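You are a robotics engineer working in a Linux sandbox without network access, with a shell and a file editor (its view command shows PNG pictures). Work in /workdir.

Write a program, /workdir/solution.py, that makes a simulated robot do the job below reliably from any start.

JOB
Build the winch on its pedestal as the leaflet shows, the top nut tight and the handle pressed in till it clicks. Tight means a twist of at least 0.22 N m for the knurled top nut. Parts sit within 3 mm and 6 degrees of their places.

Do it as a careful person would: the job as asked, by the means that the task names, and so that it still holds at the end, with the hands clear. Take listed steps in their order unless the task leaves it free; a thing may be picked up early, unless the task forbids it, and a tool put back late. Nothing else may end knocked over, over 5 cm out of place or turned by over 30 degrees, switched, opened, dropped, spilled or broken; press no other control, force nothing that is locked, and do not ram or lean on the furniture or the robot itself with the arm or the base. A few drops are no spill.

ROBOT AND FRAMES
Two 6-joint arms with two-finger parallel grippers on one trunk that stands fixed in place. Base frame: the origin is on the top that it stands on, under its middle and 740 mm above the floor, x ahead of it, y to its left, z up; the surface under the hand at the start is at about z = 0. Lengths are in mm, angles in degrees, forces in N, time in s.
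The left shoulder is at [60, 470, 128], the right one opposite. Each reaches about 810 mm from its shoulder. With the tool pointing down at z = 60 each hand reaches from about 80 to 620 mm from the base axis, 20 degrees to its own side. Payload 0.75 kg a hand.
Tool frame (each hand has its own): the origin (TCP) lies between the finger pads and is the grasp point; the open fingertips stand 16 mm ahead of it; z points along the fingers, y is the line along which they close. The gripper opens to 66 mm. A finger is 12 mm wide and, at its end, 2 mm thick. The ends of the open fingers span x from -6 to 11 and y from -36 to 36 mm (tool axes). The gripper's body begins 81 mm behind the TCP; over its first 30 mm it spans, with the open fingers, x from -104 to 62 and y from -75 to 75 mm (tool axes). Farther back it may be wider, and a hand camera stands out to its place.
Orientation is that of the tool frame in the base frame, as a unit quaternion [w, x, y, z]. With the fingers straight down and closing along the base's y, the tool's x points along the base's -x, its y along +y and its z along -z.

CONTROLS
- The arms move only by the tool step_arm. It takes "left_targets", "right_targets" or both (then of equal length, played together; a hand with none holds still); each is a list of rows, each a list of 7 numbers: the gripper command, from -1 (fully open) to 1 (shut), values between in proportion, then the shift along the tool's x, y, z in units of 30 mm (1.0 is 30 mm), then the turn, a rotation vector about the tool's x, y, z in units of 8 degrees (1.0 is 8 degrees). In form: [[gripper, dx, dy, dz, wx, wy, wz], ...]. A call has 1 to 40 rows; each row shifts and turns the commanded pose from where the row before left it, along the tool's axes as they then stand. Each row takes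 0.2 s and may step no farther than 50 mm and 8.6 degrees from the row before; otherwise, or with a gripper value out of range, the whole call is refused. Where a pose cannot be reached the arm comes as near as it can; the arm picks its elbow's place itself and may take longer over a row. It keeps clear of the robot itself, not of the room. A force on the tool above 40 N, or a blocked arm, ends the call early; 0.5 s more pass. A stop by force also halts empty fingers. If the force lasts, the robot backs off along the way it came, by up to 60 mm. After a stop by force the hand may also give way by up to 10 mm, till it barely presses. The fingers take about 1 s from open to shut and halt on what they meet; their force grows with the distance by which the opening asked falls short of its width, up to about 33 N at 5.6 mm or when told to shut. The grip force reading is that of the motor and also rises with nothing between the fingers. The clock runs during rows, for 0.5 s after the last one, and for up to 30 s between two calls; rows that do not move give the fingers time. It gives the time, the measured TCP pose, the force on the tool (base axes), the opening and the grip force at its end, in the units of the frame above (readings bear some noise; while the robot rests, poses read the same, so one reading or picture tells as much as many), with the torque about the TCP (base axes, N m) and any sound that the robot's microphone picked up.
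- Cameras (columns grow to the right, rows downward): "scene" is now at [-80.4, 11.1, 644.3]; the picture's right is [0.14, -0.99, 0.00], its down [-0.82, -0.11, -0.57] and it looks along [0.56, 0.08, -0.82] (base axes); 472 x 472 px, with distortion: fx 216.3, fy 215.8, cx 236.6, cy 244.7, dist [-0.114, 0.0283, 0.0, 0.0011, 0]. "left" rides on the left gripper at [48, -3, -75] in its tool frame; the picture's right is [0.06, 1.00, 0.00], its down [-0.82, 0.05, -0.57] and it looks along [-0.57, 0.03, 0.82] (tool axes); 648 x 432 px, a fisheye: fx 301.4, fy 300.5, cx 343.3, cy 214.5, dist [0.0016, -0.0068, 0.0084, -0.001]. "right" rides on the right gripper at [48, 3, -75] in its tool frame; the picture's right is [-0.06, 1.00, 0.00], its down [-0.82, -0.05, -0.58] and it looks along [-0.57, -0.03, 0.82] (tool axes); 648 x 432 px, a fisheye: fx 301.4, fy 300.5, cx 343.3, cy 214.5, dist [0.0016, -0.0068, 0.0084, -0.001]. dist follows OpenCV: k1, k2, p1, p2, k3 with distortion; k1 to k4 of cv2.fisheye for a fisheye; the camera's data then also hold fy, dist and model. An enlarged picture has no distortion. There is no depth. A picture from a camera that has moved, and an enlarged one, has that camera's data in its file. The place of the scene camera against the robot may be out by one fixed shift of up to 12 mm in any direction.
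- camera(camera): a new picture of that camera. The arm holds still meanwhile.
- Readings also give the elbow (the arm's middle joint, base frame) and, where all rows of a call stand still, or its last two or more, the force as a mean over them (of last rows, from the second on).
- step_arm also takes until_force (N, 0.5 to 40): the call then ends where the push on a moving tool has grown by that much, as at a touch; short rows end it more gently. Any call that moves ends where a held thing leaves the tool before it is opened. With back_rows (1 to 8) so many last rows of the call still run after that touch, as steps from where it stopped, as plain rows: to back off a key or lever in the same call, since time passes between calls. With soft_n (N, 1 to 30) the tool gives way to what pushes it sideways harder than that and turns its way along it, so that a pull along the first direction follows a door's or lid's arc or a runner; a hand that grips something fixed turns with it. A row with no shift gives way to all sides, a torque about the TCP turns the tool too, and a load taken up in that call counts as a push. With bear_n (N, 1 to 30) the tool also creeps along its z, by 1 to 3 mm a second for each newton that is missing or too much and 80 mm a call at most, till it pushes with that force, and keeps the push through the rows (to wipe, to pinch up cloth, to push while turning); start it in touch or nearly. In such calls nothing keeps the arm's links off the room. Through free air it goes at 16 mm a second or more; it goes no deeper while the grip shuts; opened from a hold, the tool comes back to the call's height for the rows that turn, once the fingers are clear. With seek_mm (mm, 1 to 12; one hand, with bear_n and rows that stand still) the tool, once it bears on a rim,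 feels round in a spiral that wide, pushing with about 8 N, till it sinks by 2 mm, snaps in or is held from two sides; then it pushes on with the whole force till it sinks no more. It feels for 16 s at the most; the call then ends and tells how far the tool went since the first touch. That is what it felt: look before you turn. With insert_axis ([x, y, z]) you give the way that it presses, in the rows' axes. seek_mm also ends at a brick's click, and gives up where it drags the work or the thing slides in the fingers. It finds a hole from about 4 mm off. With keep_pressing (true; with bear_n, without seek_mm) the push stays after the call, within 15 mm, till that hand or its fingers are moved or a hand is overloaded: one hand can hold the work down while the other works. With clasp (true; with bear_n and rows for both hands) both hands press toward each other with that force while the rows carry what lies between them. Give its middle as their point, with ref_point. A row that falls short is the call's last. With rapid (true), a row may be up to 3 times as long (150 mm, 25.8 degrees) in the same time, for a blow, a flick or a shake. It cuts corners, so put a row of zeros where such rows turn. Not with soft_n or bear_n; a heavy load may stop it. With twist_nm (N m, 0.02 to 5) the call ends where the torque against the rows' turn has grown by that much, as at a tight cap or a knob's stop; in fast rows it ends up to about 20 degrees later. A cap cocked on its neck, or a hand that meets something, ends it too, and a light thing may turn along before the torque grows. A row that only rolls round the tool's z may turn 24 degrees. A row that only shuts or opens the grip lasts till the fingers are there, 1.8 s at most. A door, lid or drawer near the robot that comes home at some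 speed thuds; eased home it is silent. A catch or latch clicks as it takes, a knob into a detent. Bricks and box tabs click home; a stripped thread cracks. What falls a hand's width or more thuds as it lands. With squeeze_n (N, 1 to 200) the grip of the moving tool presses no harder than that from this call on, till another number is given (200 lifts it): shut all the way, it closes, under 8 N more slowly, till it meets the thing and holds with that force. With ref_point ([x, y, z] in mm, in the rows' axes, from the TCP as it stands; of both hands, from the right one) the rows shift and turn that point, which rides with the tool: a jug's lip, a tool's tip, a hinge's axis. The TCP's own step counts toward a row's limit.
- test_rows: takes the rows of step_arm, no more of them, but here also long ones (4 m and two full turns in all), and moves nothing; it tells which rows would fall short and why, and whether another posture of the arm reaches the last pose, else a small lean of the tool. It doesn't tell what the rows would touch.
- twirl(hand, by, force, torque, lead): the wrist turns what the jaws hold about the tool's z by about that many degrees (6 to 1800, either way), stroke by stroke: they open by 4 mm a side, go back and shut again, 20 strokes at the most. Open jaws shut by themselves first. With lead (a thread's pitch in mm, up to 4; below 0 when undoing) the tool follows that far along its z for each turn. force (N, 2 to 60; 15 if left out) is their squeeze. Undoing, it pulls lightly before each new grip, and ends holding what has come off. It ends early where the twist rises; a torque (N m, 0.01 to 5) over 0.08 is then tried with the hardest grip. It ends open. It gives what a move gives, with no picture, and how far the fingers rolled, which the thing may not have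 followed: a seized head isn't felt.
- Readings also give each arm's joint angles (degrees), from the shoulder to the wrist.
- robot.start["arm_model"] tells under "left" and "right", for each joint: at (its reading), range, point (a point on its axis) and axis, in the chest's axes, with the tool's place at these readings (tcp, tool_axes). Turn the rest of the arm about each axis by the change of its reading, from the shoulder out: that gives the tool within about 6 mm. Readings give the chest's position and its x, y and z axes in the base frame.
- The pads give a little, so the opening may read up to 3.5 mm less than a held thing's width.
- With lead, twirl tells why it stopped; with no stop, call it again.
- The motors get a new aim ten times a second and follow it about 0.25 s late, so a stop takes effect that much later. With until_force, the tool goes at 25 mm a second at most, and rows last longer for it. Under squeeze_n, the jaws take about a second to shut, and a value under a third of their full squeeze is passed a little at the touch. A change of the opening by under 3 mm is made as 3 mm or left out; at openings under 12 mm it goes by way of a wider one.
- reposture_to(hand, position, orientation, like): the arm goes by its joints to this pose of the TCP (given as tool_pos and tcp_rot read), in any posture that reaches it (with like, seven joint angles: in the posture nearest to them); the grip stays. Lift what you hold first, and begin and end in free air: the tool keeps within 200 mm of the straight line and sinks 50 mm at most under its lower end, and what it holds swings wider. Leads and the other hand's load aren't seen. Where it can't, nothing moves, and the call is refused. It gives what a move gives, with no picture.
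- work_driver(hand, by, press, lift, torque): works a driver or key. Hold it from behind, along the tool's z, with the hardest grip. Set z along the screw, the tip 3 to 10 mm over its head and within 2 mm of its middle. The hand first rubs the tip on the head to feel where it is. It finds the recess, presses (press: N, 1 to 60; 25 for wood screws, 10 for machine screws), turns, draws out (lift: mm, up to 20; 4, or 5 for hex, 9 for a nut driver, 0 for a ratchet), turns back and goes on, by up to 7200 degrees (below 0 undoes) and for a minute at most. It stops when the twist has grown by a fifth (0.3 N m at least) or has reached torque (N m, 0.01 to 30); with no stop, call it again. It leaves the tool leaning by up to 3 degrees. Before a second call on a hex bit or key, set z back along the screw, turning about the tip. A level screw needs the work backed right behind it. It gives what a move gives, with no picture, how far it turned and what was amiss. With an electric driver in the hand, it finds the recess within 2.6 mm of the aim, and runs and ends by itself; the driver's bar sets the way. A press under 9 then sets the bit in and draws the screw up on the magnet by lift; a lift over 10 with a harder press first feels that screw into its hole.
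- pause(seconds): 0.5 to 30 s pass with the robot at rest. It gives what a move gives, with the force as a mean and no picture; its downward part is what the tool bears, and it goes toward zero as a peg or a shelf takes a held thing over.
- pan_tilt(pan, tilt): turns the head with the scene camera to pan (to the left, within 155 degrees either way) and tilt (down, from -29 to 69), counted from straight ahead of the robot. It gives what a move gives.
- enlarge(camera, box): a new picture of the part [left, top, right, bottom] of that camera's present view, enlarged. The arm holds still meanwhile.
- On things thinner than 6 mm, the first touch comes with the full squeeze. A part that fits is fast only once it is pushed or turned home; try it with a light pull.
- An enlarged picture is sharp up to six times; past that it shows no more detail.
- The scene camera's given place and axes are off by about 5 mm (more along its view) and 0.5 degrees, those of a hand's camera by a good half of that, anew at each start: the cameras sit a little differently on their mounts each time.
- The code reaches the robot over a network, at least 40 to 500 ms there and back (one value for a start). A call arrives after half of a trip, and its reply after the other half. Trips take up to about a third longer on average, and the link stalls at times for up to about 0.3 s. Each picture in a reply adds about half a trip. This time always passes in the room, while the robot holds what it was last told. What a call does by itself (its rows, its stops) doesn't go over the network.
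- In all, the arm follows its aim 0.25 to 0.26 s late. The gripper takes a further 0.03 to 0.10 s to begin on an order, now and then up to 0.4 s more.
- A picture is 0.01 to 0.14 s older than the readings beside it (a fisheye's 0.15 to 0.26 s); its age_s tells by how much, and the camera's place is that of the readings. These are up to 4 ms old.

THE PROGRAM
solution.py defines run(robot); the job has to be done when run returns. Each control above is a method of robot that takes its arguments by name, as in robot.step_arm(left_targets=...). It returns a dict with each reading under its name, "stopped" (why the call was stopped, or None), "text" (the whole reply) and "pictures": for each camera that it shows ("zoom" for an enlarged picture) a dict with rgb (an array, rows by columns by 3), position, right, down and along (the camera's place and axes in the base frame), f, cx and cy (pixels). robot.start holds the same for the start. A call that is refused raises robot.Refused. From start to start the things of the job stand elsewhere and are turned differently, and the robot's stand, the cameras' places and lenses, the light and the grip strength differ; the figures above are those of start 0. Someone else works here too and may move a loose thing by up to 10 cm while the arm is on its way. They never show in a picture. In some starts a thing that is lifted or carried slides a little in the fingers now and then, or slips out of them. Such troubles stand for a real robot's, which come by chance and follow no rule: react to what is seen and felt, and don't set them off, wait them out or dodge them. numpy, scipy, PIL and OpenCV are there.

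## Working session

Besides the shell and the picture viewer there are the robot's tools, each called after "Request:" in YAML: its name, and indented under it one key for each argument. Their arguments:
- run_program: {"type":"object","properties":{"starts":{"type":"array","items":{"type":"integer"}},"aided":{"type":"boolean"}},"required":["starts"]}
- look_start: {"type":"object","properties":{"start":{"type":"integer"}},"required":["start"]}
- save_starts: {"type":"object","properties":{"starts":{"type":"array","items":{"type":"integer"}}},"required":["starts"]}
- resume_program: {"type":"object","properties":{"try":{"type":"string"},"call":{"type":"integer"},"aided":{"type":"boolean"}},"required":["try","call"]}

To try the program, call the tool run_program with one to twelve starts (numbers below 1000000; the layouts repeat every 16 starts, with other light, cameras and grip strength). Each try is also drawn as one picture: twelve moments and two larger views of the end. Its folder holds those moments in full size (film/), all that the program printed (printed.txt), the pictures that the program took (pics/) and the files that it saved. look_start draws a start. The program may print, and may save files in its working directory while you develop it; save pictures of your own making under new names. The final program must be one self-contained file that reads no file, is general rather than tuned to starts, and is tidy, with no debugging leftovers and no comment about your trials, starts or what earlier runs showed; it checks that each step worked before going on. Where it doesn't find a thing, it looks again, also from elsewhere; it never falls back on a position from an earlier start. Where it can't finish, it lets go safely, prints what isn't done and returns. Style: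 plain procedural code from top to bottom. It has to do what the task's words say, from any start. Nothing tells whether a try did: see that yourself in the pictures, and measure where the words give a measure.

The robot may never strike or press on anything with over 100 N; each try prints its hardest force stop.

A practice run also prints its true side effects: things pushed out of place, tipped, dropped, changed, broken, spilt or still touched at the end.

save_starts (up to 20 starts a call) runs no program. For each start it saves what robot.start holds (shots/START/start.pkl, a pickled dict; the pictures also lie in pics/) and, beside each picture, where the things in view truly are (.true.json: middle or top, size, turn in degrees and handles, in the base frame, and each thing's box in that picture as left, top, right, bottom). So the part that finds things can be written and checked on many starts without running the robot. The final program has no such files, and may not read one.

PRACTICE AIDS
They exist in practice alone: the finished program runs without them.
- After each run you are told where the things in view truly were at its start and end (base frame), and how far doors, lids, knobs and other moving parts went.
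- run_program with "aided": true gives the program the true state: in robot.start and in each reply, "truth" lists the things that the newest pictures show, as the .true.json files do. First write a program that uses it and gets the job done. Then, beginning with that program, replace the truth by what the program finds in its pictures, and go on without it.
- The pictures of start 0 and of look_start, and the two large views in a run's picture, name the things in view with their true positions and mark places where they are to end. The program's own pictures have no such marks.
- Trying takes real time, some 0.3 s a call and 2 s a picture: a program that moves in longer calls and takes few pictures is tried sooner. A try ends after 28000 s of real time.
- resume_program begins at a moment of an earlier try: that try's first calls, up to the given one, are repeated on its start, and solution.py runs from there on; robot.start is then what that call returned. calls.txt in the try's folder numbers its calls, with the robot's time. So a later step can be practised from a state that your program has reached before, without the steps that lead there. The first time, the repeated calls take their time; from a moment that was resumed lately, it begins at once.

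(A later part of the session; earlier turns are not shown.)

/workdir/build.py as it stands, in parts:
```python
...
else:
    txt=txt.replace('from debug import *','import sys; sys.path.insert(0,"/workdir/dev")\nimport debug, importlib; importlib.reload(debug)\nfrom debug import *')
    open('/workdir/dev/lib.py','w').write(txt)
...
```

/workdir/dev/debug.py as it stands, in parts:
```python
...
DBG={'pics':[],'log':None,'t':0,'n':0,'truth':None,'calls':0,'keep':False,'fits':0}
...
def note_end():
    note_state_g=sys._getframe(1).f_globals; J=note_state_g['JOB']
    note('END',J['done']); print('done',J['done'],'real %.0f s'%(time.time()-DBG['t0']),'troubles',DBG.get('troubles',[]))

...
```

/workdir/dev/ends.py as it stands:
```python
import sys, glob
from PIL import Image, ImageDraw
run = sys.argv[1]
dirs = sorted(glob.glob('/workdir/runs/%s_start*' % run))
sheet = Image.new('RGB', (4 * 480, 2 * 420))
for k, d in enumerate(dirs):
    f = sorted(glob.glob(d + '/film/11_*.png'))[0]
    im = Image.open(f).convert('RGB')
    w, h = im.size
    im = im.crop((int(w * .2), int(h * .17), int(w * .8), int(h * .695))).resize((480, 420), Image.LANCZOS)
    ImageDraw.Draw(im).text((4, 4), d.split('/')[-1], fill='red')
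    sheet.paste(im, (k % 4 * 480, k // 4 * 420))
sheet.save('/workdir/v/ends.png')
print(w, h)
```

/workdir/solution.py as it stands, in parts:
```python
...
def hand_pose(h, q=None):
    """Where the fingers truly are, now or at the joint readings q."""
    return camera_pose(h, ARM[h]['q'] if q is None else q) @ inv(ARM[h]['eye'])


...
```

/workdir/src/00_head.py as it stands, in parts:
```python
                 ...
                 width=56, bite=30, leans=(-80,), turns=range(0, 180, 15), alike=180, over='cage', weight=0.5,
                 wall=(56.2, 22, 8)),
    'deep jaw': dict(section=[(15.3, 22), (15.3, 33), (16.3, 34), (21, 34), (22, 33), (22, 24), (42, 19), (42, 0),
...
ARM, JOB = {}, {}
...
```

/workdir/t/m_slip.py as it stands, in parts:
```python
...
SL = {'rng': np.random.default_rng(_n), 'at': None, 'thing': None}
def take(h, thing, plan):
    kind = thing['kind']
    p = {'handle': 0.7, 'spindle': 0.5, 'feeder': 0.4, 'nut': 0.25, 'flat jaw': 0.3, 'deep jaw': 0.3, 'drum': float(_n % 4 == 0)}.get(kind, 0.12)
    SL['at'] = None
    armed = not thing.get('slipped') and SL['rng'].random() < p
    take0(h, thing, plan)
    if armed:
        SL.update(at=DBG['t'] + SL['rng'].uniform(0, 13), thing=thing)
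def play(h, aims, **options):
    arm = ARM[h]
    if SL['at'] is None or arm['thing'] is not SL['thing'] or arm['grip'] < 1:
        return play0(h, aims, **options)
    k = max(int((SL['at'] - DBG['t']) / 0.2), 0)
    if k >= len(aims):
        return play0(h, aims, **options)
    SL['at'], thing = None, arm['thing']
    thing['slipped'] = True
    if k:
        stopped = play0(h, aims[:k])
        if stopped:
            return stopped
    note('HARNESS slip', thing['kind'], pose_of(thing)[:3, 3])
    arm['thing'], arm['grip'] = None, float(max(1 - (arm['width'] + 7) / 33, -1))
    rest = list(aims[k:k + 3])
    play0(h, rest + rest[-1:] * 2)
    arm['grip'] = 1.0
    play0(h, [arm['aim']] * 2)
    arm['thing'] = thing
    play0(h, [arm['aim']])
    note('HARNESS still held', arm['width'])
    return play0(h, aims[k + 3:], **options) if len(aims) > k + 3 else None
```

View /workdir/runs/058_start226/film.png

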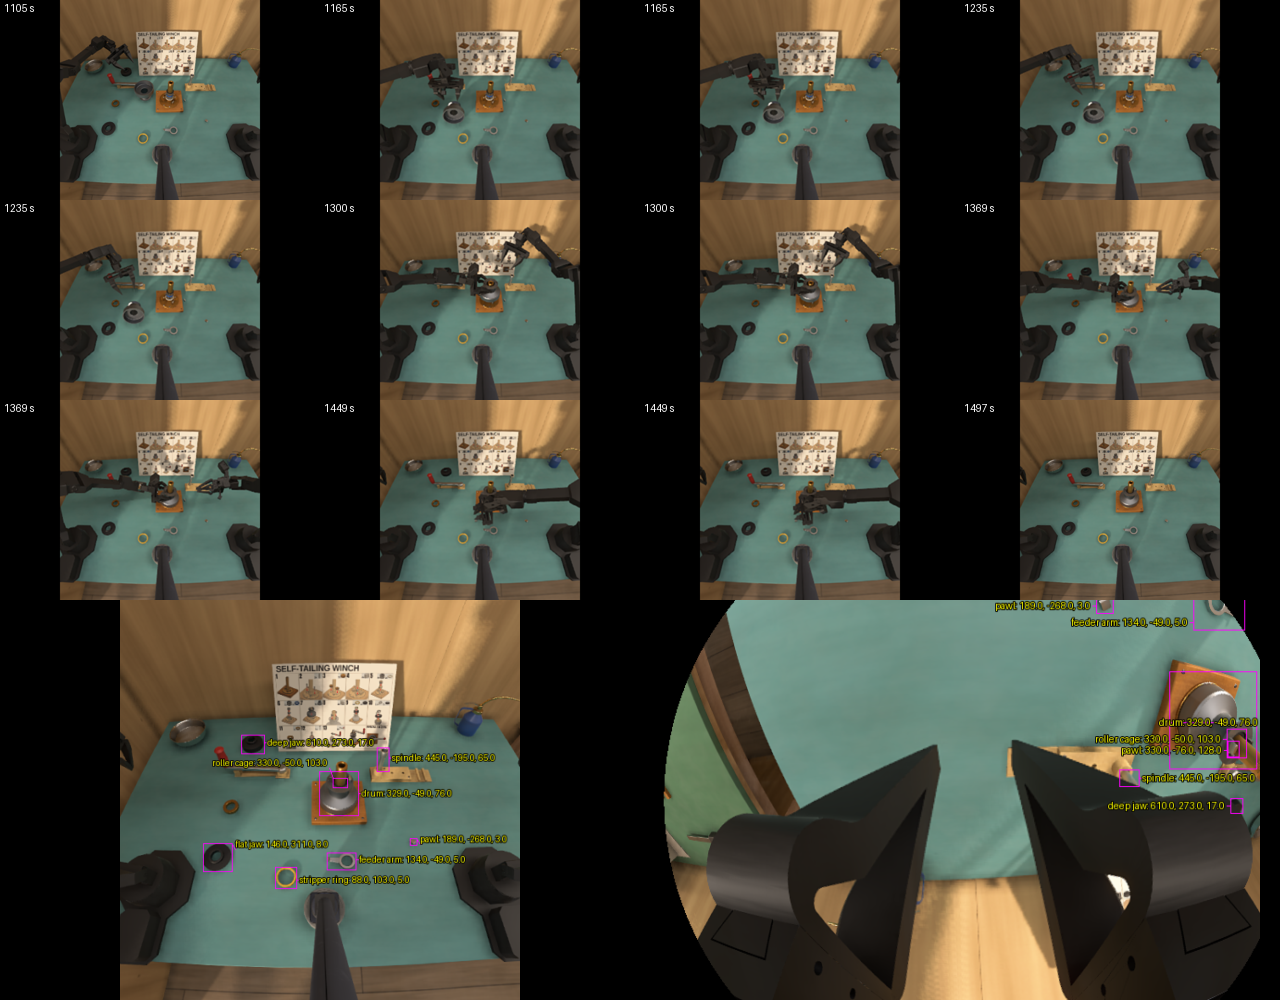

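```bash
cd /workdir; sed -i 's/wall=(56.2, 22, 8))/wall=(56.2, 22, 6.5))/' src/00_head.py; cp t/m_slip.py t/m_slip2.py; python - <<'E'
import sys; sys.path.insert(0,'/workdir/dev'); from ed import *
f='t/m_slip2.py'
sub(f,"""{'handle': 0.7, 'spindle': 0.5, 'feeder': 0.4, 'nut': 0.25, 'flat jaw': 0.3, 'deep jaw': 0.3, 'drum': float(_n % 4 == 0)}.get(kind, 0.12)""",
"""{'handle': 0.3, 'spindle': 0.2, 'gear': 0.35, 'cage': 0.2, 'nut': 0.2, 'ring': 0.2, 'drum': float(_n % 4 == 0)}.get(kind, 0.1)""")
sub(f,"""    arm = ARM[h]
    if SL['at'] is None""","""    arm = ARM[h]
    if time.time() - DBG.get('t0', time.time()) > 2300:
        raise KeyboardInterrupt
    if SL['at'] is None""")
sub(f,"""    k = max(int((SL['at'] - DBG['t']) / 0.2), 0)
""","""    k = max(int((SL['at'] - DBG['t']) / 0.2), 0)
    if arm['thing']['kind'] == 'gear' and 'relay' not in arm['plan']:
        near = norm(hand_pose(h, np.array(aims))[:, :2, 3] - JOB['pedestal'][:2, 3], axis=1) < 50 + 5 * (_n % 8)
        k = int(near.argmax()) if near.any() else 999
""")
open(f,'a').write('''
run0 = run
def run(robot):
    try:
        run0(robot)
    except KeyboardInterrupt:
        print('CAPPED'); note_end()
''')
E
python build.py t/m_slip2.py; tail -45 solution.py | head -32
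```

```text
2842 lines
SL = {'rng': np.random.default_rng(_n), 'at': None, 'thing': None}
def take(h, thing, plan):
    kind = thing['kind']
    p = {'handle': 0.3, 'spindle': 0.2, 'gear': 0.35, 'cage': 0.2, 'nut': 0.2, 'ring': 0.2, 'drum': float(_n % 4 == 0)}.get(kind, 0.1)
    SL['at'] = None
    armed = not thing.get('slipped') and SL['rng'].random() < p
    take0(h, thing, plan)
    if armed:
        SL.update(at=DBG['t'] + SL['rng'].uniform(0, 13), thing=thing)
def play(h, aims, **options):
    arm = ARM[h]
    if time.time() - DBG.get('t0', time.time()) > 2300:
        raise KeyboardInterrupt
    if SL['at'] is None or arm['thing'] is not SL['thing'] or arm['grip'] < 1:
        return play0(h, aims, **options)
    k = max(int((SL['at'] - DBG['t']) / 0.2), 0)
    if arm['thing']['kind'] == 'gear' and 'relay' not in arm['plan']:
        near = norm(hand_pose(h, np.array(aims))[:, :2, 3] - JOB['pedestal'][:2, 3], axis=1) < 50 + 5 * (_n % 8)
        k = int(near.argmax()) if near.any() else 999
    if k >= len(aims):
        return play0(h, aims, **options)
    SL['at'], thing = None, arm['thing']
    thing['slipped'] = True
    if k:
        stopped = play0(h, aims[:k])
        if stopped:
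            return stopped
    note('HARNESS slip', thing['kind'], pose_of(thing)[:3, 3])
    arm['thing'], arm['grip'] = None, float(max(1 - (arm['width'] + 7) / 33, -1))
    rest = list(aims[k:k + 3])
    play0(h, rest + rest[-1:] * 2)
    arm['grip'] = 1.0
```

Request:
run_program:
  starts: [232,233,234,235,236,237,238,239]
  aided: true

```text
start 232: the program ran to its end; ended at 2434 s after 1213 calls; force stops 0; side effects: none; picture: runs/059_start232/film.png
truly, at the start (base frame, mm): gear pin middle [434.0, -209.0, 15.0], turned 99.0 degrees; gear middle [335.0, -79.0, 6.0], turned -84.0 degrees; gear pin middle [213.0, -59.0, 15.0], turned -95.0 degrees; gear middle [350.0, -320.0, 6.0], turned 149.0 degrees; pawl middle [314.0, -162.0, 7.0], turned -128.0 degrees; pawl middle [391.0, -234.0, 7.0], turned -166.0 degrees; pawl middle [283.0, 116.0, 7.0], turned -44.0 degrees; pawl middle [450.0, -91.0, 7.0], turned -72.0 degrees; drum washer middle [494.0, -186.0, 14.0], turned -91.0 degrees; roller cage middle [221.0, 97.0, 12.0], turned 148.0 degrees; roller cage middle [245.0, -119.0, 12.0], turned 93.0 degrees; spacer middle [147.0, -177.0, 5.0], turned 114.0 degrees; drum middle [386.0, 292.0, 50.0], turned -98.0 degrees; deep jaw middle [294.0, 515.0, 17.0], turned 79.0 degrees; stripper ring middle [253.0, 195.0, 5.0], turned 82.0 degrees; flat jaw middle [94.0, 272.0, 8.0], turned 87.0 degrees
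truly, at the end (base frame, mm): gear pin middle [380.0, 66.0, 40.0], turned 100.0 degrees; gear middle [380.0, 135.0, 43.0], turned -134.0 degrees; gear pin middle [380.0, 135.0, 40.0], turned -70.0 degrees; gear middle [381.0, 66.0, 43.0], turned -45.0 degrees; pawl middle [410.0, 122.0, 40.0], turned 141.0 degrees; pawl middle [351.0, 78.0, 40.0], turned -40.0 degrees; pawl middle [407.0, 103.0, 128.0], turned 96.0 degrees; roller cage middle [380.0, 100.0, 103.0], turned 172.0 degrees; roller cage middle [380.0, 100.0, 69.0], turned 165.0 degrees; spacer middle [380.0, 100.0, 86.0], turned -156.0 degrees; drum middle [381.0, 101.0, 76.0], turned -85.0 degrees; deep jaw middle [380.0, 100.0, 134.0], turned -88.0 degrees; stripper ring middle [380.0, 100.0, 145.0], turned 15.0 degrees; flat jaw middle [380.0, 101.0, 158.0], turned -93.0 degrees; feeder arm middle [363.0, 101.0, 170.0], turned -90.0 degrees; spindle middle [380.0, 100.0, 145.0], turned -88.0 degrees
Mishap: the gear slipped out.
Mishap: the drum slipped out.
done 20 real 1519 s troubles ['458 the gear slipped out', '1055 the drum slipped out']

start 233: the program ran to its end; ended at 1443 s after 711 calls; force stops 0; side effects: none; picture: runs/059_start233/film.png
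truly, at the start (base frame, mm): gear pin middle [149.0, -329.0, 15.0], turned 145.0 degrees; gear middle [293.0, -71.0, 6.0], turned -67.0 degrees; gear pin middle [236.0, -2.0, 15.0], turned -79.0 degrees; gear middle [88.0, 50.0, 6.0], turned 179.0 degrees; pawl middle [144.0, 47.0, 7.0], turned -3.0 degrees; pawl middle [389.0, 99.0, 7.0], turned -1.0 degrees; pawl middle [174.0, -183.0, 7.0], turned 47.0 degrees; pawl middle [94.0, -111.0, 7.0], turned -178.0 degrees; drum washer middle [395.0, -204.0, 15.0], turned -90.0 degrees; roller cage middle [-2.0, 175.0, 12.0], turned 152.0 degrees; roller cage middle [141.0, 205.0, 12.0], turned -90.0 degrees; spacer middle [202.0, -241.0, 5.0], turned -47.0 degrees; drum middle [299.0, 341.0, 50.0], turned 116.0 degrees; deep jaw middle [377.0, 564.0, 17.0], turned -50.0 degrees; stripper ring middle [147.0, 283.0, 5.0], turned -96.0 degrees; flat jaw middle [18.0, 276.0, 8.0], turned -14.0 degrees
truly, at the end (base frame, mm): gear pin middle [280.0, 134.0, 40.0], turned 30.0 degrees; gear middle [159.0, -402.0, 6.0], turned -155.0 degrees; gear pin middle [280.0, 65.0, 40.0], turned 56.0 degrees; gear middle [280.0, 134.0, 43.0], turned 68.0 degrees; pawl middle [144.0, 47.0, 7.0], turned -3.0 degrees; pawl middle [389.0, 99.0, 7.0], turned -1.0 degrees; pawl middle [174.0, -183.0, 7.0], turned 47.0 degrees; pawl middle [94.0, -111.0, 7.0], turned -178.0 degrees; drum washer middle [395.0, -204.0, 15.0], turned -90.0 degrees; roller cage middle [-2.0, 175.0, 12.0], turned 152.0 degrees; roller cage middle [141.0, 205.0, 12.0], turned -90.0 degrees; spacer middle [140.0, -326.0, 5.0], turned -82.0 degrees; drum middle [299.0, 341.0, 50.0], turned 116.0 degrees; deep jaw middle [377.0, 564.0, 17.0], turned -50.0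 degrees; stripper ring middle [147.0, 283.0, 5.0], turned -96.0 degrees; flat jaw middle [18.0, 276.0, 8.0], turned -14.0 degrees
Mishap: the pin slipped out.
Mishap: the fingers do not get round the pin.
Mishap: the pin is not where it was.
Mishap: the gear slipped out.
Mishap: the right arm was stopped on its way: out of reach.
Mishap: the right arm was stopped on its way: out of reach.
Mishap: the right arm was stopped on its way: out of reach.
Mishap: the right arm was stopped on its way: out of reach.
Mishap: the right arm was stopped on its way: out of reach.
Mishap: the right arm was stopped on its way: out of reach.
Mishap: the right arm was stopped on its way: out of reach.
Mishap: the right arm was stopped on its way: out of reach.
Mishap: the right arm was stopped on its way: out of reach.
Mishap: the right arm was stopped on its way: out of reach.
Mishap: the right arm was stopped on its way: out of reach.
Mishap: the right arm was stopped on its way: out of reach.
Not done: the right arm was stopped on its way: out of reach. Still to fit: gear, pawl, pawl, washer, cage, spacer, cage, drum, pawl, pawl, deep jaw, ring, flat jaw, feeder, nut, spindle, handle.
done 3 real 1211 s troubles ['275 the pin slipped out', '499 the fingers do not get round the pin', '579 the pin is not where it was', '836 the gear slipped out', '1307 the right arm was stopped on its way: out of reach', '1319 the right arm was stopped on its way: out of reach', '1331 the right arm was stopped on its way: out of reach', '1343 the right arm was stopped on its way: out of reach', '1355 the right arm was stopped on its way: out of reach', '1367 the right arm was stopped on its way: out of reach', '1379 the right arm was stopped on its way: out of reach', '1391 the right arm was stopped on its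 way: out of reach', '1403 the right arm was stopped on its way: out of reach', '1415 the right arm was stopped on its way: out of reach', '1427 the right arm was stopped on its way: out of reach', '1439 the right arm was stopped on its way: out of reach']

start 234: the program ran to its end; ended at 2950 s after 1314 calls; force stops 0; side effects: none; picture: runs/059_start234/film.png
truly, at the start (base frame, mm): gear pin middle [574.0, 21.0, 15.0], turned 56.0 degrees; gear middle [103.0, -134.0, 6.0], turned -62.0 degrees; gear middle [201.0, -220.0, 6.0], turned -155.0 degrees; pawl middle [173.0, -144.0, 7.0], turned 62.0 degrees; pawl middle [541.0, 12.0, 7.0], turned 121.0 degrees; pawl middle [243.0, -102.0, 7.0], turned -163.0 degrees; pawl middle [267.0, -152.0, 7.0], turned -20.0 degrees; drum washer middle [495.0, -204.0, 15.0], turned -90.0 degrees; roller cage middle [397.0, -34.0, 12.0], turned 75.0 degrees; roller cage middle [286.0, -40.0, 12.0], turned -14.0 degrees; spacer middle [659.0, -142.0, 5.0], turned -147.0 degrees; drum middle [373.0, 320.0, 50.0], turned -158.0 degrees; deep jaw middle [383.0, 465.0, 17.0], turned -83.0 degrees; stripper ring middle [137.0, 95.0, 5.0], turned 26.0 degrees; flat jaw middle [183.0, 249.0, 8.0], turned -114.0 degrees; feeder arm middle [523.0, -337.0, 5.0], turned 53.0 degrees
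truly, at the end (base frame, mm): roller cage middle [380.0, 100.0, 103.0], turned -52.0 degrees; drum middle [380.0, 100.0, 76.0], turned 90.0 degrees; deep jaw middle [380.0, 100.0, 134.0], turned -56.0 degrees; stripper ring middle [380.0, 99.0, 145.0], turned -112.0 degrees; flat jaw middle [380.0, 100.0, 158.0], turned -149.0 degrees; feeder arm middle [363.0, 99.0, 170.0], turned -90.0 degrees; spindle middle [380.0, 100.0, 145.0], turned -73.0 degrees; knurled top nut middle [380.0, 100.0, 181.0], turned -166.0 degrees; lock-in handle middle [379.0, 3.0, 252.0], turned -90.0 degrees
Mishap: the gear slipped out.
Mishap: the deep jaw slipped out.
Mishap: the spindle slipped out.
done 20 real 1882 s troubles ['420 the gear slipped out', '1602 the deep jaw slipped out', '2466 the spindle slipped out']

start 235: the program ran to its end; ended at 3462 s after 1576 calls; force stops 0; side effects: none; picture: runs/059_start235/film.png
truly, at the start (base frame, mm): gear pin middle [594.0, -118.0, 15.0], turned -150.0 degrees; gear middle [355.0, -220.0, 6.0], turned 137.0 degrees; gear pin middle [406.0, -64.0, 15.0], turned -59.0 degrees; gear middle [263.0, -294.0, 6.0], turned -3.0 degrees; pawl middle [231.0, 80.0, 7.0], turned -32.0 degrees; pawl middle [182.0, 296.0, 7.0], turned 172.0 degrees; pawl middle [520.0, -24.0, 7.0], turned 174.0 degrees; pawl middle [240.0, 1.0, 7.0], turned 150.0 degrees; drum washer middle [445.0, -154.0, 15.0], turned -90.0 degrees; roller cage middle [211.0, -137.0, 12.0], turned 18.0 degrees; roller cage middle [79.0, 94.0, 12.0], turned 74.0 degrees; spacer middle [224.0, -64.0, 5.0], turned 78.0 degrees; drum middle [351.0, 353.0, 50.0], turned -94.0 degrees; deep jaw middle [341.0, 576.0, 17.0], turned -44.0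 degrees; stripper ring middle [190.0, 219.0, 5.0], turned 150.0 degrees; flat jaw middle [45.0, 238.0, 8.0], turned 116.0 degrees
truly, at the end (base frame, mm): gear middle [330.0, 185.0, 43.0], turned 23.0 degrees; gear middle [330.0, 115.0, 43.0], turned -1.0 degrees; pawl middle [305.0, 152.0, 128.0], turned -98.0 degrees; pawl middle [301.0, 128.0, 40.0], turned -39.0 degrees; pawl middle [360.0, 172.0, 40.0], turned 141.0 degrees; roller cage middle [330.0, 150.0, 103.0], turned -36.0 degrees; roller cage middle [330.0, 150.0, 69.0], turned -125.0 degrees; spacer middle [330.0, 150.0, 86.0], turned -3.0 degrees; drum middle [331.0, 150.0, 76.0], turned -95.0 degrees; deep jaw middle [330.0, 150.0, 134.0], turned -172.0 degrees; stripper ring middle [331.0, 150.0, 145.0], turned 92.0 degrees; flat jaw middle [330.0, 150.0, 158.0], turned 100.0 degrees; feeder arm middle [313.0, 150.0, 170.0], turned -90.0 degrees; spindle middle [330.0, 150.0, 145.0], turned 168.0 degrees; knurled top nut middle [330.0, 150.0, 181.0], turned -83.0 degrees; lock-in handle middle [386.0, 146.0, 16.0], turned -88.0 degrees
Mishap: the pin slipped out.
Mishap: the fingers did not shut well on the pin.
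Mishap: the pin is not where it was.
Mishap: the cage slipped out.
Mishap: the pawl slipped out.
Mishap: the deep jaw slipped out.
Mishap: the deep jaw slipped out.
Mishap: the ring slipped out.
Mishap: the fingers do not get round the handle.
CAPPED
done 19 real 2301 s troubles ['356 the pin slipped out', '498 the fingers did not shut well on the pin', '517 the pin is not where it was', '1266 the cage slipped out', '1866 the pawl slipped out', '2426 the deep jaw slipped out', '2482 the deep jaw slipped out', '2620 the ring slipped out', '3436 the fingers do not get round the handle']

start 236: the program ran to its end; ended at 2739 s after 1506 calls; force stops 0; side effects: none; picture: runs/059_start236/film.png
truly, at the start (base frame, mm): gear pin middle [212.0, -218.0, 15.0], turned 6.0 degrees; gear middle [205.0, -91.0, 6.0], turned -28.0 degrees; gear pin middle [506.0, 216.0, 15.0], turned 131.0 degrees; gear middle [148.0, -322.0, 6.0], turned 105.0 degrees; pawl middle [478.0, 124.0, 7.0], turned 125.0 degrees; pawl middle [386.0, -66.0, 7.0], turned 148.0 degrees; pawl middle [373.0, -150.0, 7.0], turned 149.0 degrees; pawl middle [527.0, -184.0, 7.0], turned -75.0 degrees; drum washer middle [445.0, -204.0, 15.0], turned -90.0 degrees; roller cage middle [273.0, -52.0, 12.0], turned 149.0 degrees; roller cage middle [192.0, 9.0, 12.0], turned -82.0 degrees; spacer middle [333.0, -226.0, 5.0], turned -80.0 degrees; drum middle [350.0, 246.0, 50.0], turned 125.0 degrees; deep jaw middle [258.0, 430.0, 17.0], turned -91.0 degrees; stripper ring middle [145.0, 157.0, 5.0], turned 158.0 degrees; flat jaw middle [189.0, 582.0, 8.0], turned -49.0 degrees
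truly, at the end (base frame, mm): gear pin middle [329.0, 135.0, 40.0], turned -77.0 degrees; gear middle [329.0, 135.0, 43.0], turned 21.0 degrees; gear pin middle [330.0, 65.0, 40.0], turned 123.0 degrees; gear middle [330.0, 64.0, 43.0], turned -67.0 degrees; pawl middle [356.0, 100.0, 128.0], turned 89.0 degrees; pawl middle [304.0, 99.0, 128.0], turned -90.0 degrees; pawl middle [360.0, 122.0, 40.0], turned 140.0 degrees; drum washer middle [330.0, 100.0, 54.0], turned -150.0 degrees; roller cage middle [330.0, 100.0, 103.0], turned 132.0 degrees; roller cage middle [330.0, 100.0, 69.0], turned -161.0 degrees; spacer middle [330.0, 100.0, 86.0], turned 14.0 degrees; drum middle [330.0, 99.0, 76.0], turned -90.0 degrees; deep jaw middle [330.0, 100.0, 134.0], turned 162.0 degrees; stripper ring middle [330.0, 100.0, 145.0], turned 45.0 degrees; flat jaw middle [330.0, 99.0, 158.0], turned 153.0 degrees; feeder arm middle [313.0, 100.0, 170.0], turned -90.0 degrees
Mishap: the pin slipped out.
Mishap: the gear slipped out.
Mishap: the gear slipped out.
Mishap: the cage slipped out.
Mishap: the drum slipped out.
Mishap: the drum slipped out.
Mishap: the spindle slipped out.
Mishap: the handle slipped out.
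done 20 real 1938 s troubles ['240 the pin slipped out', '549 the gear slipped out', '593 the gear slipped out', '1048 the cage slipped out', '1207 the drum slipped out', '1291 the drum slipped out', '2371 the spindle slipped out', '2559 the handle slipped out']

start 237: the program ran to its end; ended at 2972 s after 1605 calls; force stops 0; side effects: none; picture: runs/059_start237/film.png
truly, at the start (base frame, mm): gear pin middle [508.0, -152.0, 15.0], turned -169.0 degrees; gear middle [317.0, -79.0, 6.0], turned 126.0 degrees; gear pin middle [440.0, -31.0, 15.0], turned 2.0 degrees; gear middle [216.0, -279.0, 6.0], turned -65.0 degrees; pawl middle [224.0, -232.0, 7.0], turned -37.0 degrees; pawl middle [216.0, -4.0, 7.0], turned -52.0 degrees; pawl middle [145.0, -237.0, 7.0], turned -59.0 degrees; pawl middle [170.0, -332.0, 7.0], turned 167.0 degrees; drum washer middle [443.0, -257.0, 15.0], turned -90.0 degrees; roller cage middle [133.0, -8.0, 12.0], turned -158.0 degrees; roller cage middle [360.0, -305.0, 12.0], turned 170.0 degrees; spacer middle [541.0, -321.0, 5.0], turned 173.0 degrees; drum middle [309.0, 367.0, 50.0], turned 7.0 degrees; deep jaw middle [543.0, 385.0, 17.0], turned -179.0 degrees; stripper ring middle [331.0, 239.0, 5.0], turned 159.0 degrees; flat jaw middle [34.0, 268.0, 8.0], turned 54.0 degrees
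truly, at the end (base frame, mm): gear middle [329.0, 85.0, 43.0], turned 135.0 degrees; gear pin middle [329.0, 85.0, 40.0], turned -34.0 degrees; gear middle [330.0, 15.0, 43.0], turned -157.0 degrees; pawl middle [360.0, 72.0, 40.0], turned 141.0 degrees; pawl middle [355.0, 50.0, 128.0], turned 89.0 degrees; pawl middle [303.0, 51.0, 128.0], turned -90.0 degrees; pawl middle [300.0, 28.0, 40.0], turned -39.0 degrees; drum washer middle [330.0, 50.0, 54.0], turned -148.0 degrees; roller cage middle [330.0, 50.0, 69.0], turned -2.0 degrees; roller cage middle [330.0, 50.0, 103.0], turned -2.0 degrees; drum middle [329.0, 50.0, 76.0], turned 89.0 degrees; deep jaw middle [330.0, 50.0, 134.0], turned 127.0 degrees; stripper ring middle [331.0, 50.0, 145.0], turned -111.0 degrees; flat jaw middle [329.0, 50.0, 158.0], turned -25.0 degrees; feeder arm middle [313.0, 50.0, 170.0], turned -89.0 degrees; spindle middle [330.0, 50.0, 145.0], turned 2.0 degrees
Mishap: the pin slipped out.
Mishap: the pin is not under the hand.
Mishap: the gear is not where it was.
Mishap: the pawl slipped out.
Mishap: the cage slipped out.
Mishap: the cage slipped out.
Mishap: the pawl is not where it was.
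Mishap: the flat jaw slipped out.
Mishap: the nut slipped out.
done 20 real 2102 s troubles ['367 the pin slipped out', '475 the pin is not under the hand', '637 the gear is not where it was', '808 the pawl slipped out', '1123 the cage slipped out', '1332 the cage slipped out', '1736 the pawl is not where it was', '2129 the flat jaw slipped out', '2304 the nut slipped out']

start 238: the program ran to its end; ended at 2986 s after 1339 calls; force stops 0; side effects: none; picture: runs/059_start238/film.png
truly, at the start (base frame, mm): gear pin middle [501.0, 93.0, 4.0], turned 170.0 degrees; gear middle [527.0, -77.0, 6.0], turned -149.0 degrees; gear pin middle [273.0, -8.0, 15.0], turned -23.0 degrees; gear middle [274.0, -267.0, 6.0], turned 58.0 degrees; pawl middle [284.0, -454.0, 7.0], turned 63.0 degrees; pawl middle [347.0, -167.0, 7.0], turned -90.0 degrees; pawl middle [405.0, -245.0, 7.0], turned 23.0 degrees; pawl middle [115.0, -70.0, 7.0], turned -101.0 degrees; drum washer middle [495.0, -304.0, 15.0], turned -90.0 degrees; roller cage middle [218.0, -39.0, 12.0], turned 169.0 degrees; roller cage middle [363.0, -455.0, 12.0], turned -42.0 degrees; spacer middle [275.0, -135.0, 5.0], turned 104.0 degrees; drum middle [364.0, 193.0, 50.0], turned -80.0 degrees; deep jaw middle [326.0, 346.0, 17.0], turned -84.0 degrees; stripper ring middle [85.0, 175.0, 5.0], turned 173.0 degrees; flat jaw middle [184.0, 338.0, 8.0], turned -104.0 degrees
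truly, at the end (base frame, mm): gear pin middle [380.0, -34.0, 40.0], turned -78.0 degrees; gear middle [379.0, 36.0, 43.0], turned -179.0 degrees; drum middle [381.0, -1.0, 76.0], turned -89.0 degrees; deep jaw middle [380.0, 0.0, 134.0], turned 16.0 degrees; stripper ring middle [380.0, 0.0, 145.0], turned -30.0 degrees; flat jaw middle [380.0, 0.0, 158.0], turned 74.0 degrees; feeder arm middle [364.0, 0.0, 170.0], turned -90.0 degrees; spindle middle [380.0, 0.0, 145.0], turned 21.0 degrees; knurled top nut middle [380.0, 0.0, 181.0], turned -150.0 degrees; lock-in handle middle [379.0, -97.0, 252.0], turned -91.0 degrees
Mishap: the pin is not under the hand.
Mishap: the feeder slipped out.
Mishap: the spindle slipped out.
done 20 real 2244 s troubles ['361 the pin is not under the hand', '1823 the feeder slipped out', '2503 the spindle slipped out']

start 239: the program ran to its end; ended at 2818 s after 1247 calls; force stops 1, the hardest at 41 N; side effects: none; picture: runs/059_start239/film.png
truly, at the start (base frame, mm): gear pin middle [539.0, 72.0, 15.0], turned -13.0 degrees; gear middle [495.0, 12.0, 6.0], turned -112.0 degrees; gear pin middle [552.0, -175.0, 15.0], turned -176.0 degrees; gear middle [262.0, -164.0, 6.0], turned -155.0 degrees; pawl middle [318.0, -145.0, 7.0], turned -52.0 degrees; pawl middle [263.0, 67.0, 7.0], turned -36.0 degrees; pawl middle [169.0, -198.0, 7.0], turned 98.0 degrees; pawl middle [510.0, -56.0, 7.0], turned 167.0 degrees; drum washer middle [495.0, -304.0, 15.0], turned -90.0 degrees; roller cage middle [476.0, -399.0, 12.0], turned -129.0 degrees; roller cage middle [215.0, -424.0, 12.0], turned -155.0 degrees; spacer middle [235.0, -47.0, 5.0], turned 64.0 degrees; drum middle [353.0, 197.0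, 50.0], turned -94.0 degrees; deep jaw middle [407.0, 324.0, 17.0], turned -83.0 degrees; stripper ring middle [134.0, 13.0, 5.0], turned 82.0 degrees; flat jaw middle [175.0, 305.0, 8.0], turned -120.0 degrees
truly, at the end (base frame, mm): gear pin middle [380.0, 35.0, 40.0], turned -57.0 degrees; gear middle [380.0, -34.0, 43.0], turned -113.0 degrees; gear middle [379.0, 36.0, 43.0], turned -180.0 degrees; pawl middle [407.0, 0.0, 128.0], turned 90.0 degrees; pawl middle [409.0, 22.0, 40.0], turned 141.0 degrees; pawl middle [350.0, -22.0, 40.0], turned -39.0 degrees; roller cage middle [380.0, 0.0, 69.0], turned -152.0 degrees; roller cage middle [380.0, 0.0, 103.0], turned 106.0 degrees; spacer middle [380.0, 0.0, 86.0], turned 69.0 degrees; drum middle [380.0, -1.0, 76.0], turned -90.0 degrees; deep jaw middle [380.0, 0.0, 134.0], turned -40.0 degrees; stripper ring middle [380.0, -1.0, 145.0], turned 154.0 degrees; flat jaw middle [381.0, 0.0, 158.0], turned 64.0 degrees; feeder arm middle [363.0, 0.0, 170.0], turned -89.0 degrees; spindle middle [380.0, 0.0, 145.0], turned 7.0 degrees; knurled top nut middle [380.0, 0.0, 181.0], turned -152.0 degrees
Mishap: the pin slipped out.
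Mishap: the cage slipped out.
Mishap: the ring slipped out.
Mishap: the spindle slipped out.
done 20 real 1783 s troubles ['322 the pin slipped out', '989 the cage slipped out', '1641 the ring slipped out', '2324 the spindle slipped out']
```

```bash
cd /workdir; cp final_054.keep solution.py; grep -vE "measure|guess|  press|  slide" runs/059_start233/log.txt | awk '$0 ~ /^\[ *(8[3-9][0-9]|9[0-9][0-9]|1[0-3][0-9][0-9]) /' | cut -c1-260 | head -80; python dev/ends.py 059
```

```text
[ 832  668 p140] HARNESS slip gear [328.8   27.4  380.07]
[ 834  669 p140] TEXT heard: thud
[ 836  669 p140] TROUBLE the gear slipped out 
[ 836  669 p140] STATE trouble836 t=836.20
[ 867  705 p154] pin down gear [382. -22.   6.] [386.03 -32.07   5.07] lean 91.07 share 0.23
[ 889  720 p156] pin down gear [602. 534.  36.] [609.89 543.91  40.56] lean 89.08 share 0.06
[ 901  737 p158] pin down gear [602. 558.  36.] [619.97 561.61  15.95] lean 89.26 share 0.08
[ 916  753 p161] pin down gear [618. 546.  16.] [618.1  559.76  15.98] lean 89.51 share 0.08
[ 929  769 p163] pin down gear [324.22  45.86 345.18] [334.4   58.29 344.73] lean 90.56 share 0.1
[ 945  783 p165] pin down gear [298.85  54.12  42.  ] [282.02  52.64  40.6 ] lean 90.33 share 0.23
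[ 958  796 p167] pin down gear [321.45  76.98  42.  ] [336.72 107.78  29.02] lean 86.84 share 0.17
[ 978  816 p169] pin down gear [266.7   53.94  42.  ] [282.59  60.05  29.51] lean 89.88 share 0.21
[ 998  833 p171] pin down gear [321.27 109.12  42.  ] [313.37 113.88  25.45] lean 91.34 share 0.2
[1019  851 p173] pin down gear [243.84  76.54  42.  ] [257.15  75.41  25.32] lean 66.82 share 0.22
[1044  871 p175] pin down gear [298.41 131.72  42.  ] [282.49 125.4   35.94] lean 90.11 share 0.26
[1063  886 p177] pin down gear [345.13  30.96  28.  ] [350.34  20.96  14.64] lean 0.0 share 0.18
[1081  903 p179] pin down gear [243.66 108.68  42.  ] [243.8   92.86  48.8 ] lean 89.8 share 0.16
[1100  922 p181] pin down gear [266.27 131.54  42.  ] [283.79 134.62  35.95] lean 91.09 share 0.18
[1120  941 p183] pin down gear [220.68  30.26  28.  ] [208.37  21.61  15.89] lean 89.19 share 0.18
[1140  956 p185] pin down gear [344.43 155.4   28.  ] [350.44 165.81  15.71] lean 0.0 share 0.19
[1158  978 p187] pin down gear [219.98 154.71  28.  ] [207.43 160.6   15.79] lean 88.42 share 0.26
[1236 1095 p237] pin down gear [ 166. -414.    6.] [ 166.67 -411.69    6.  ] lean 0.0 share 0.87
[1236 1095 p237] PLAN gear [140.74  98.89   0.  ] left lean 30 score 27.1 {'seat_spin': 270.0, 'release': 1.0} 
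[1250 1101 p238] closely gear 0.64 [ 0.2  -0.75  2.04 -0.    0.    1.  ]
[1267 1110 p239] at grip 7 [ 0.78 -0.11 -0.07  0.19 -0.34 -0.14]
[1268 1110 p239] gripped gear 30.4 32.8 [ 0.7  -0.3   0.31  0.34 -0.11 -0.11]
[1282 1124 p241] over 3 [ 0.02 -0.45 -0.45  0.    0.23 -0.02]
[1292 1131 p241] in at attempt 0
[1296 1134 p242] inspect gear True [ 0.19 -0.6   0.56  0.   -0.   -0.09]
[1296 1134 p242] STATE step03 t=1296.10
[1296 1134 p242] PLAN gear [ 166.67 -411.69    0.  ] right lean 35 score 29.5 {'seat_spin': 90.0, 'release': 1.0} 
[1304 1138 p243] closely gear 0.75 [-0.62 -0.93 -1.01  0.   -0.    0.05]
[1307 1139 p243] TEXT right hand out of reach, approached as far as the arm can: row 2 (row 2: the arm would meet the robot's body; short by 4.0 mm and 4.0 degrees)
[1307 1139 p243] TROUBLE the right arm was stopped on its way: out of reach 
[1307 1139 p243] STATE trouble1307 t=1307.30
[1311 1141 p243] PLAN gear [ 166.04 -412.62   -1.01] right lean 40 score 27.9 {'seat_spin': 90.0, 'release': 1.0} 
[1316 1143 p244] closely gear 0.73 [-0.27  0.33 -0.25  0.   -0.    0.02]
[1319 1144 p244] TEXT right hand out of reach, approached as far as the arm can: row 2 (row 2: the arm would meet the robot's body; short by 18.0 mm and 4.0 degrees)
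[1319 1144 p244] TROUBLE the right arm was stopped on its way: out of reach 
[1319 1144 p244] STATE trouble1319 t=1319.10
[1323 1146 p244] PLAN gear [ 165.77 -412.28   -1.25] right lean 30 score 27.2 {'seat_spin': 90.0, 'release': 1.0} 
[1328 1149 p245] closely gear 0.71 [ 0.27 -0.63  0.12  0.   -0.   -0.02]
[1331 1150 p245] TEXT right hand out of reach, approached as far as the arm can: row 3 (row 3: the arm would meet the robot's body; short by 8.0 mm and 3.0 degrees)
[1331 1150 p245] TROUBLE the right arm was stopped on its way: out of reach 
[1331 1150 p245] STATE trouble1331 t=1331.30
[1335 1152 p245] PLAN gear [ 166.04 -412.91   -1.13] right lean 35 score 22.3 {'seat_spin': 90.0, 'release': 1.0} 
[1340 1156 p246] closely gear 0.71 [ 0.15 -0.12 -0.04  0.   -0.    0.03]
[1343 1157 p246] TEXT right hand out of reach, approached as far as the arm can: row 3 (row 3: the arm would meet the robot's body; short by 23.0 mm and 7.0 degrees)
[1343 1157 p246] TROUBLE the right arm was stopped on its way: out of reach 
[1343 1157 p246] STATE trouble1343 t=1343.50
[1347 1160 p246] PLAN gear [ 166.19 -413.03   -1.17] right lean 40 score 21.7 {'seat_spin': 90.0, 'release': 1.0} 
[1352 1163 p247] closely gear 0.71 [-0.32  0.66  0.25 -0.   -0.    0.04]
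[1355 1164 p247] TEXT right hand out of reach, approached as far as the arm can: row 2 (row 2: the arm would meet the robot's body; short by 29.0 mm and 7.0 degrees)
[1355 1164 p247] TROUBLE the right arm was stopped on its way: out of reach 
[1355 1164 p247] STATE trouble1355 t=1355.40
[1359 1166 p247] PLAN gear [ 165.87 -412.37   -0.93] right lean 30 score 21.6 {'seat_spin': 90.0, 'release': 1.0} 
[1364 1170 p248] closely gear 0.7 [ 0.26 -0.41  0.11  0.   -0.   -0.15]
[1367 1171 p248] TEXT right hand out of reach, approached as far as the arm can: row 3 (row 3: the arm would meet the robot's body; short by 3.0 mm and 1.0 degrees)
[1367 1171 p248] TROUBLE the right arm was stopped on its way: out of reach 
[1367 1171 p248] STATE trouble1367 t=1367.60
[1371 1173 p248] PLAN gear [ 166.13 -412.79   -0.82] right lean 35 score 16.6 {'seat_spin': 90.0, 'release': 1.0} 
[1376 1177 p249] closely gear 0.74 [ 0.1  -0.01 -0.18  0.   -0.   -0.01]
[1379 1177 p249] TEXT right hand out of reach, approached as far as the arm can: row 3 (row 3: the arm would meet the robot's body; short by 20.0 mm and 6.0 degrees)
[1379 1177 p249] TROUBLE the right arm was stopped on its way: out of reach 
[1379 1177 p249] STATE trouble1379 t=1379.70
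[1383 1180 p249] PLAN gear [ 166.23 -412.8    -1.  ] right lean 40 score 15.9 {'seat_spin': 90.0, 'release': 1.0} 
[1388 1183 p250] closely gear 0.72 [-0.1   0.53 -0.09  0.   -0.    0.21]
[1391 1184 p250] TEXT right hand out of reach, approached as far as the arm can: row 2 (row 2: the arm would meet the robot's body; short by 22.0 mm and 5.0 degrees)
[1391 1184 p250] TROUBLE the right arm was stopped on its way: out of reach 
[1391 1184 p250] STATE trouble1391 t=1391.60
[1395 1186 p250] PLAN gear [ 166.13 -412.28   -1.09] right lean 30 score 15.4 {'seat_spin': 90.0, 'release': 1.0} 
640 400
```

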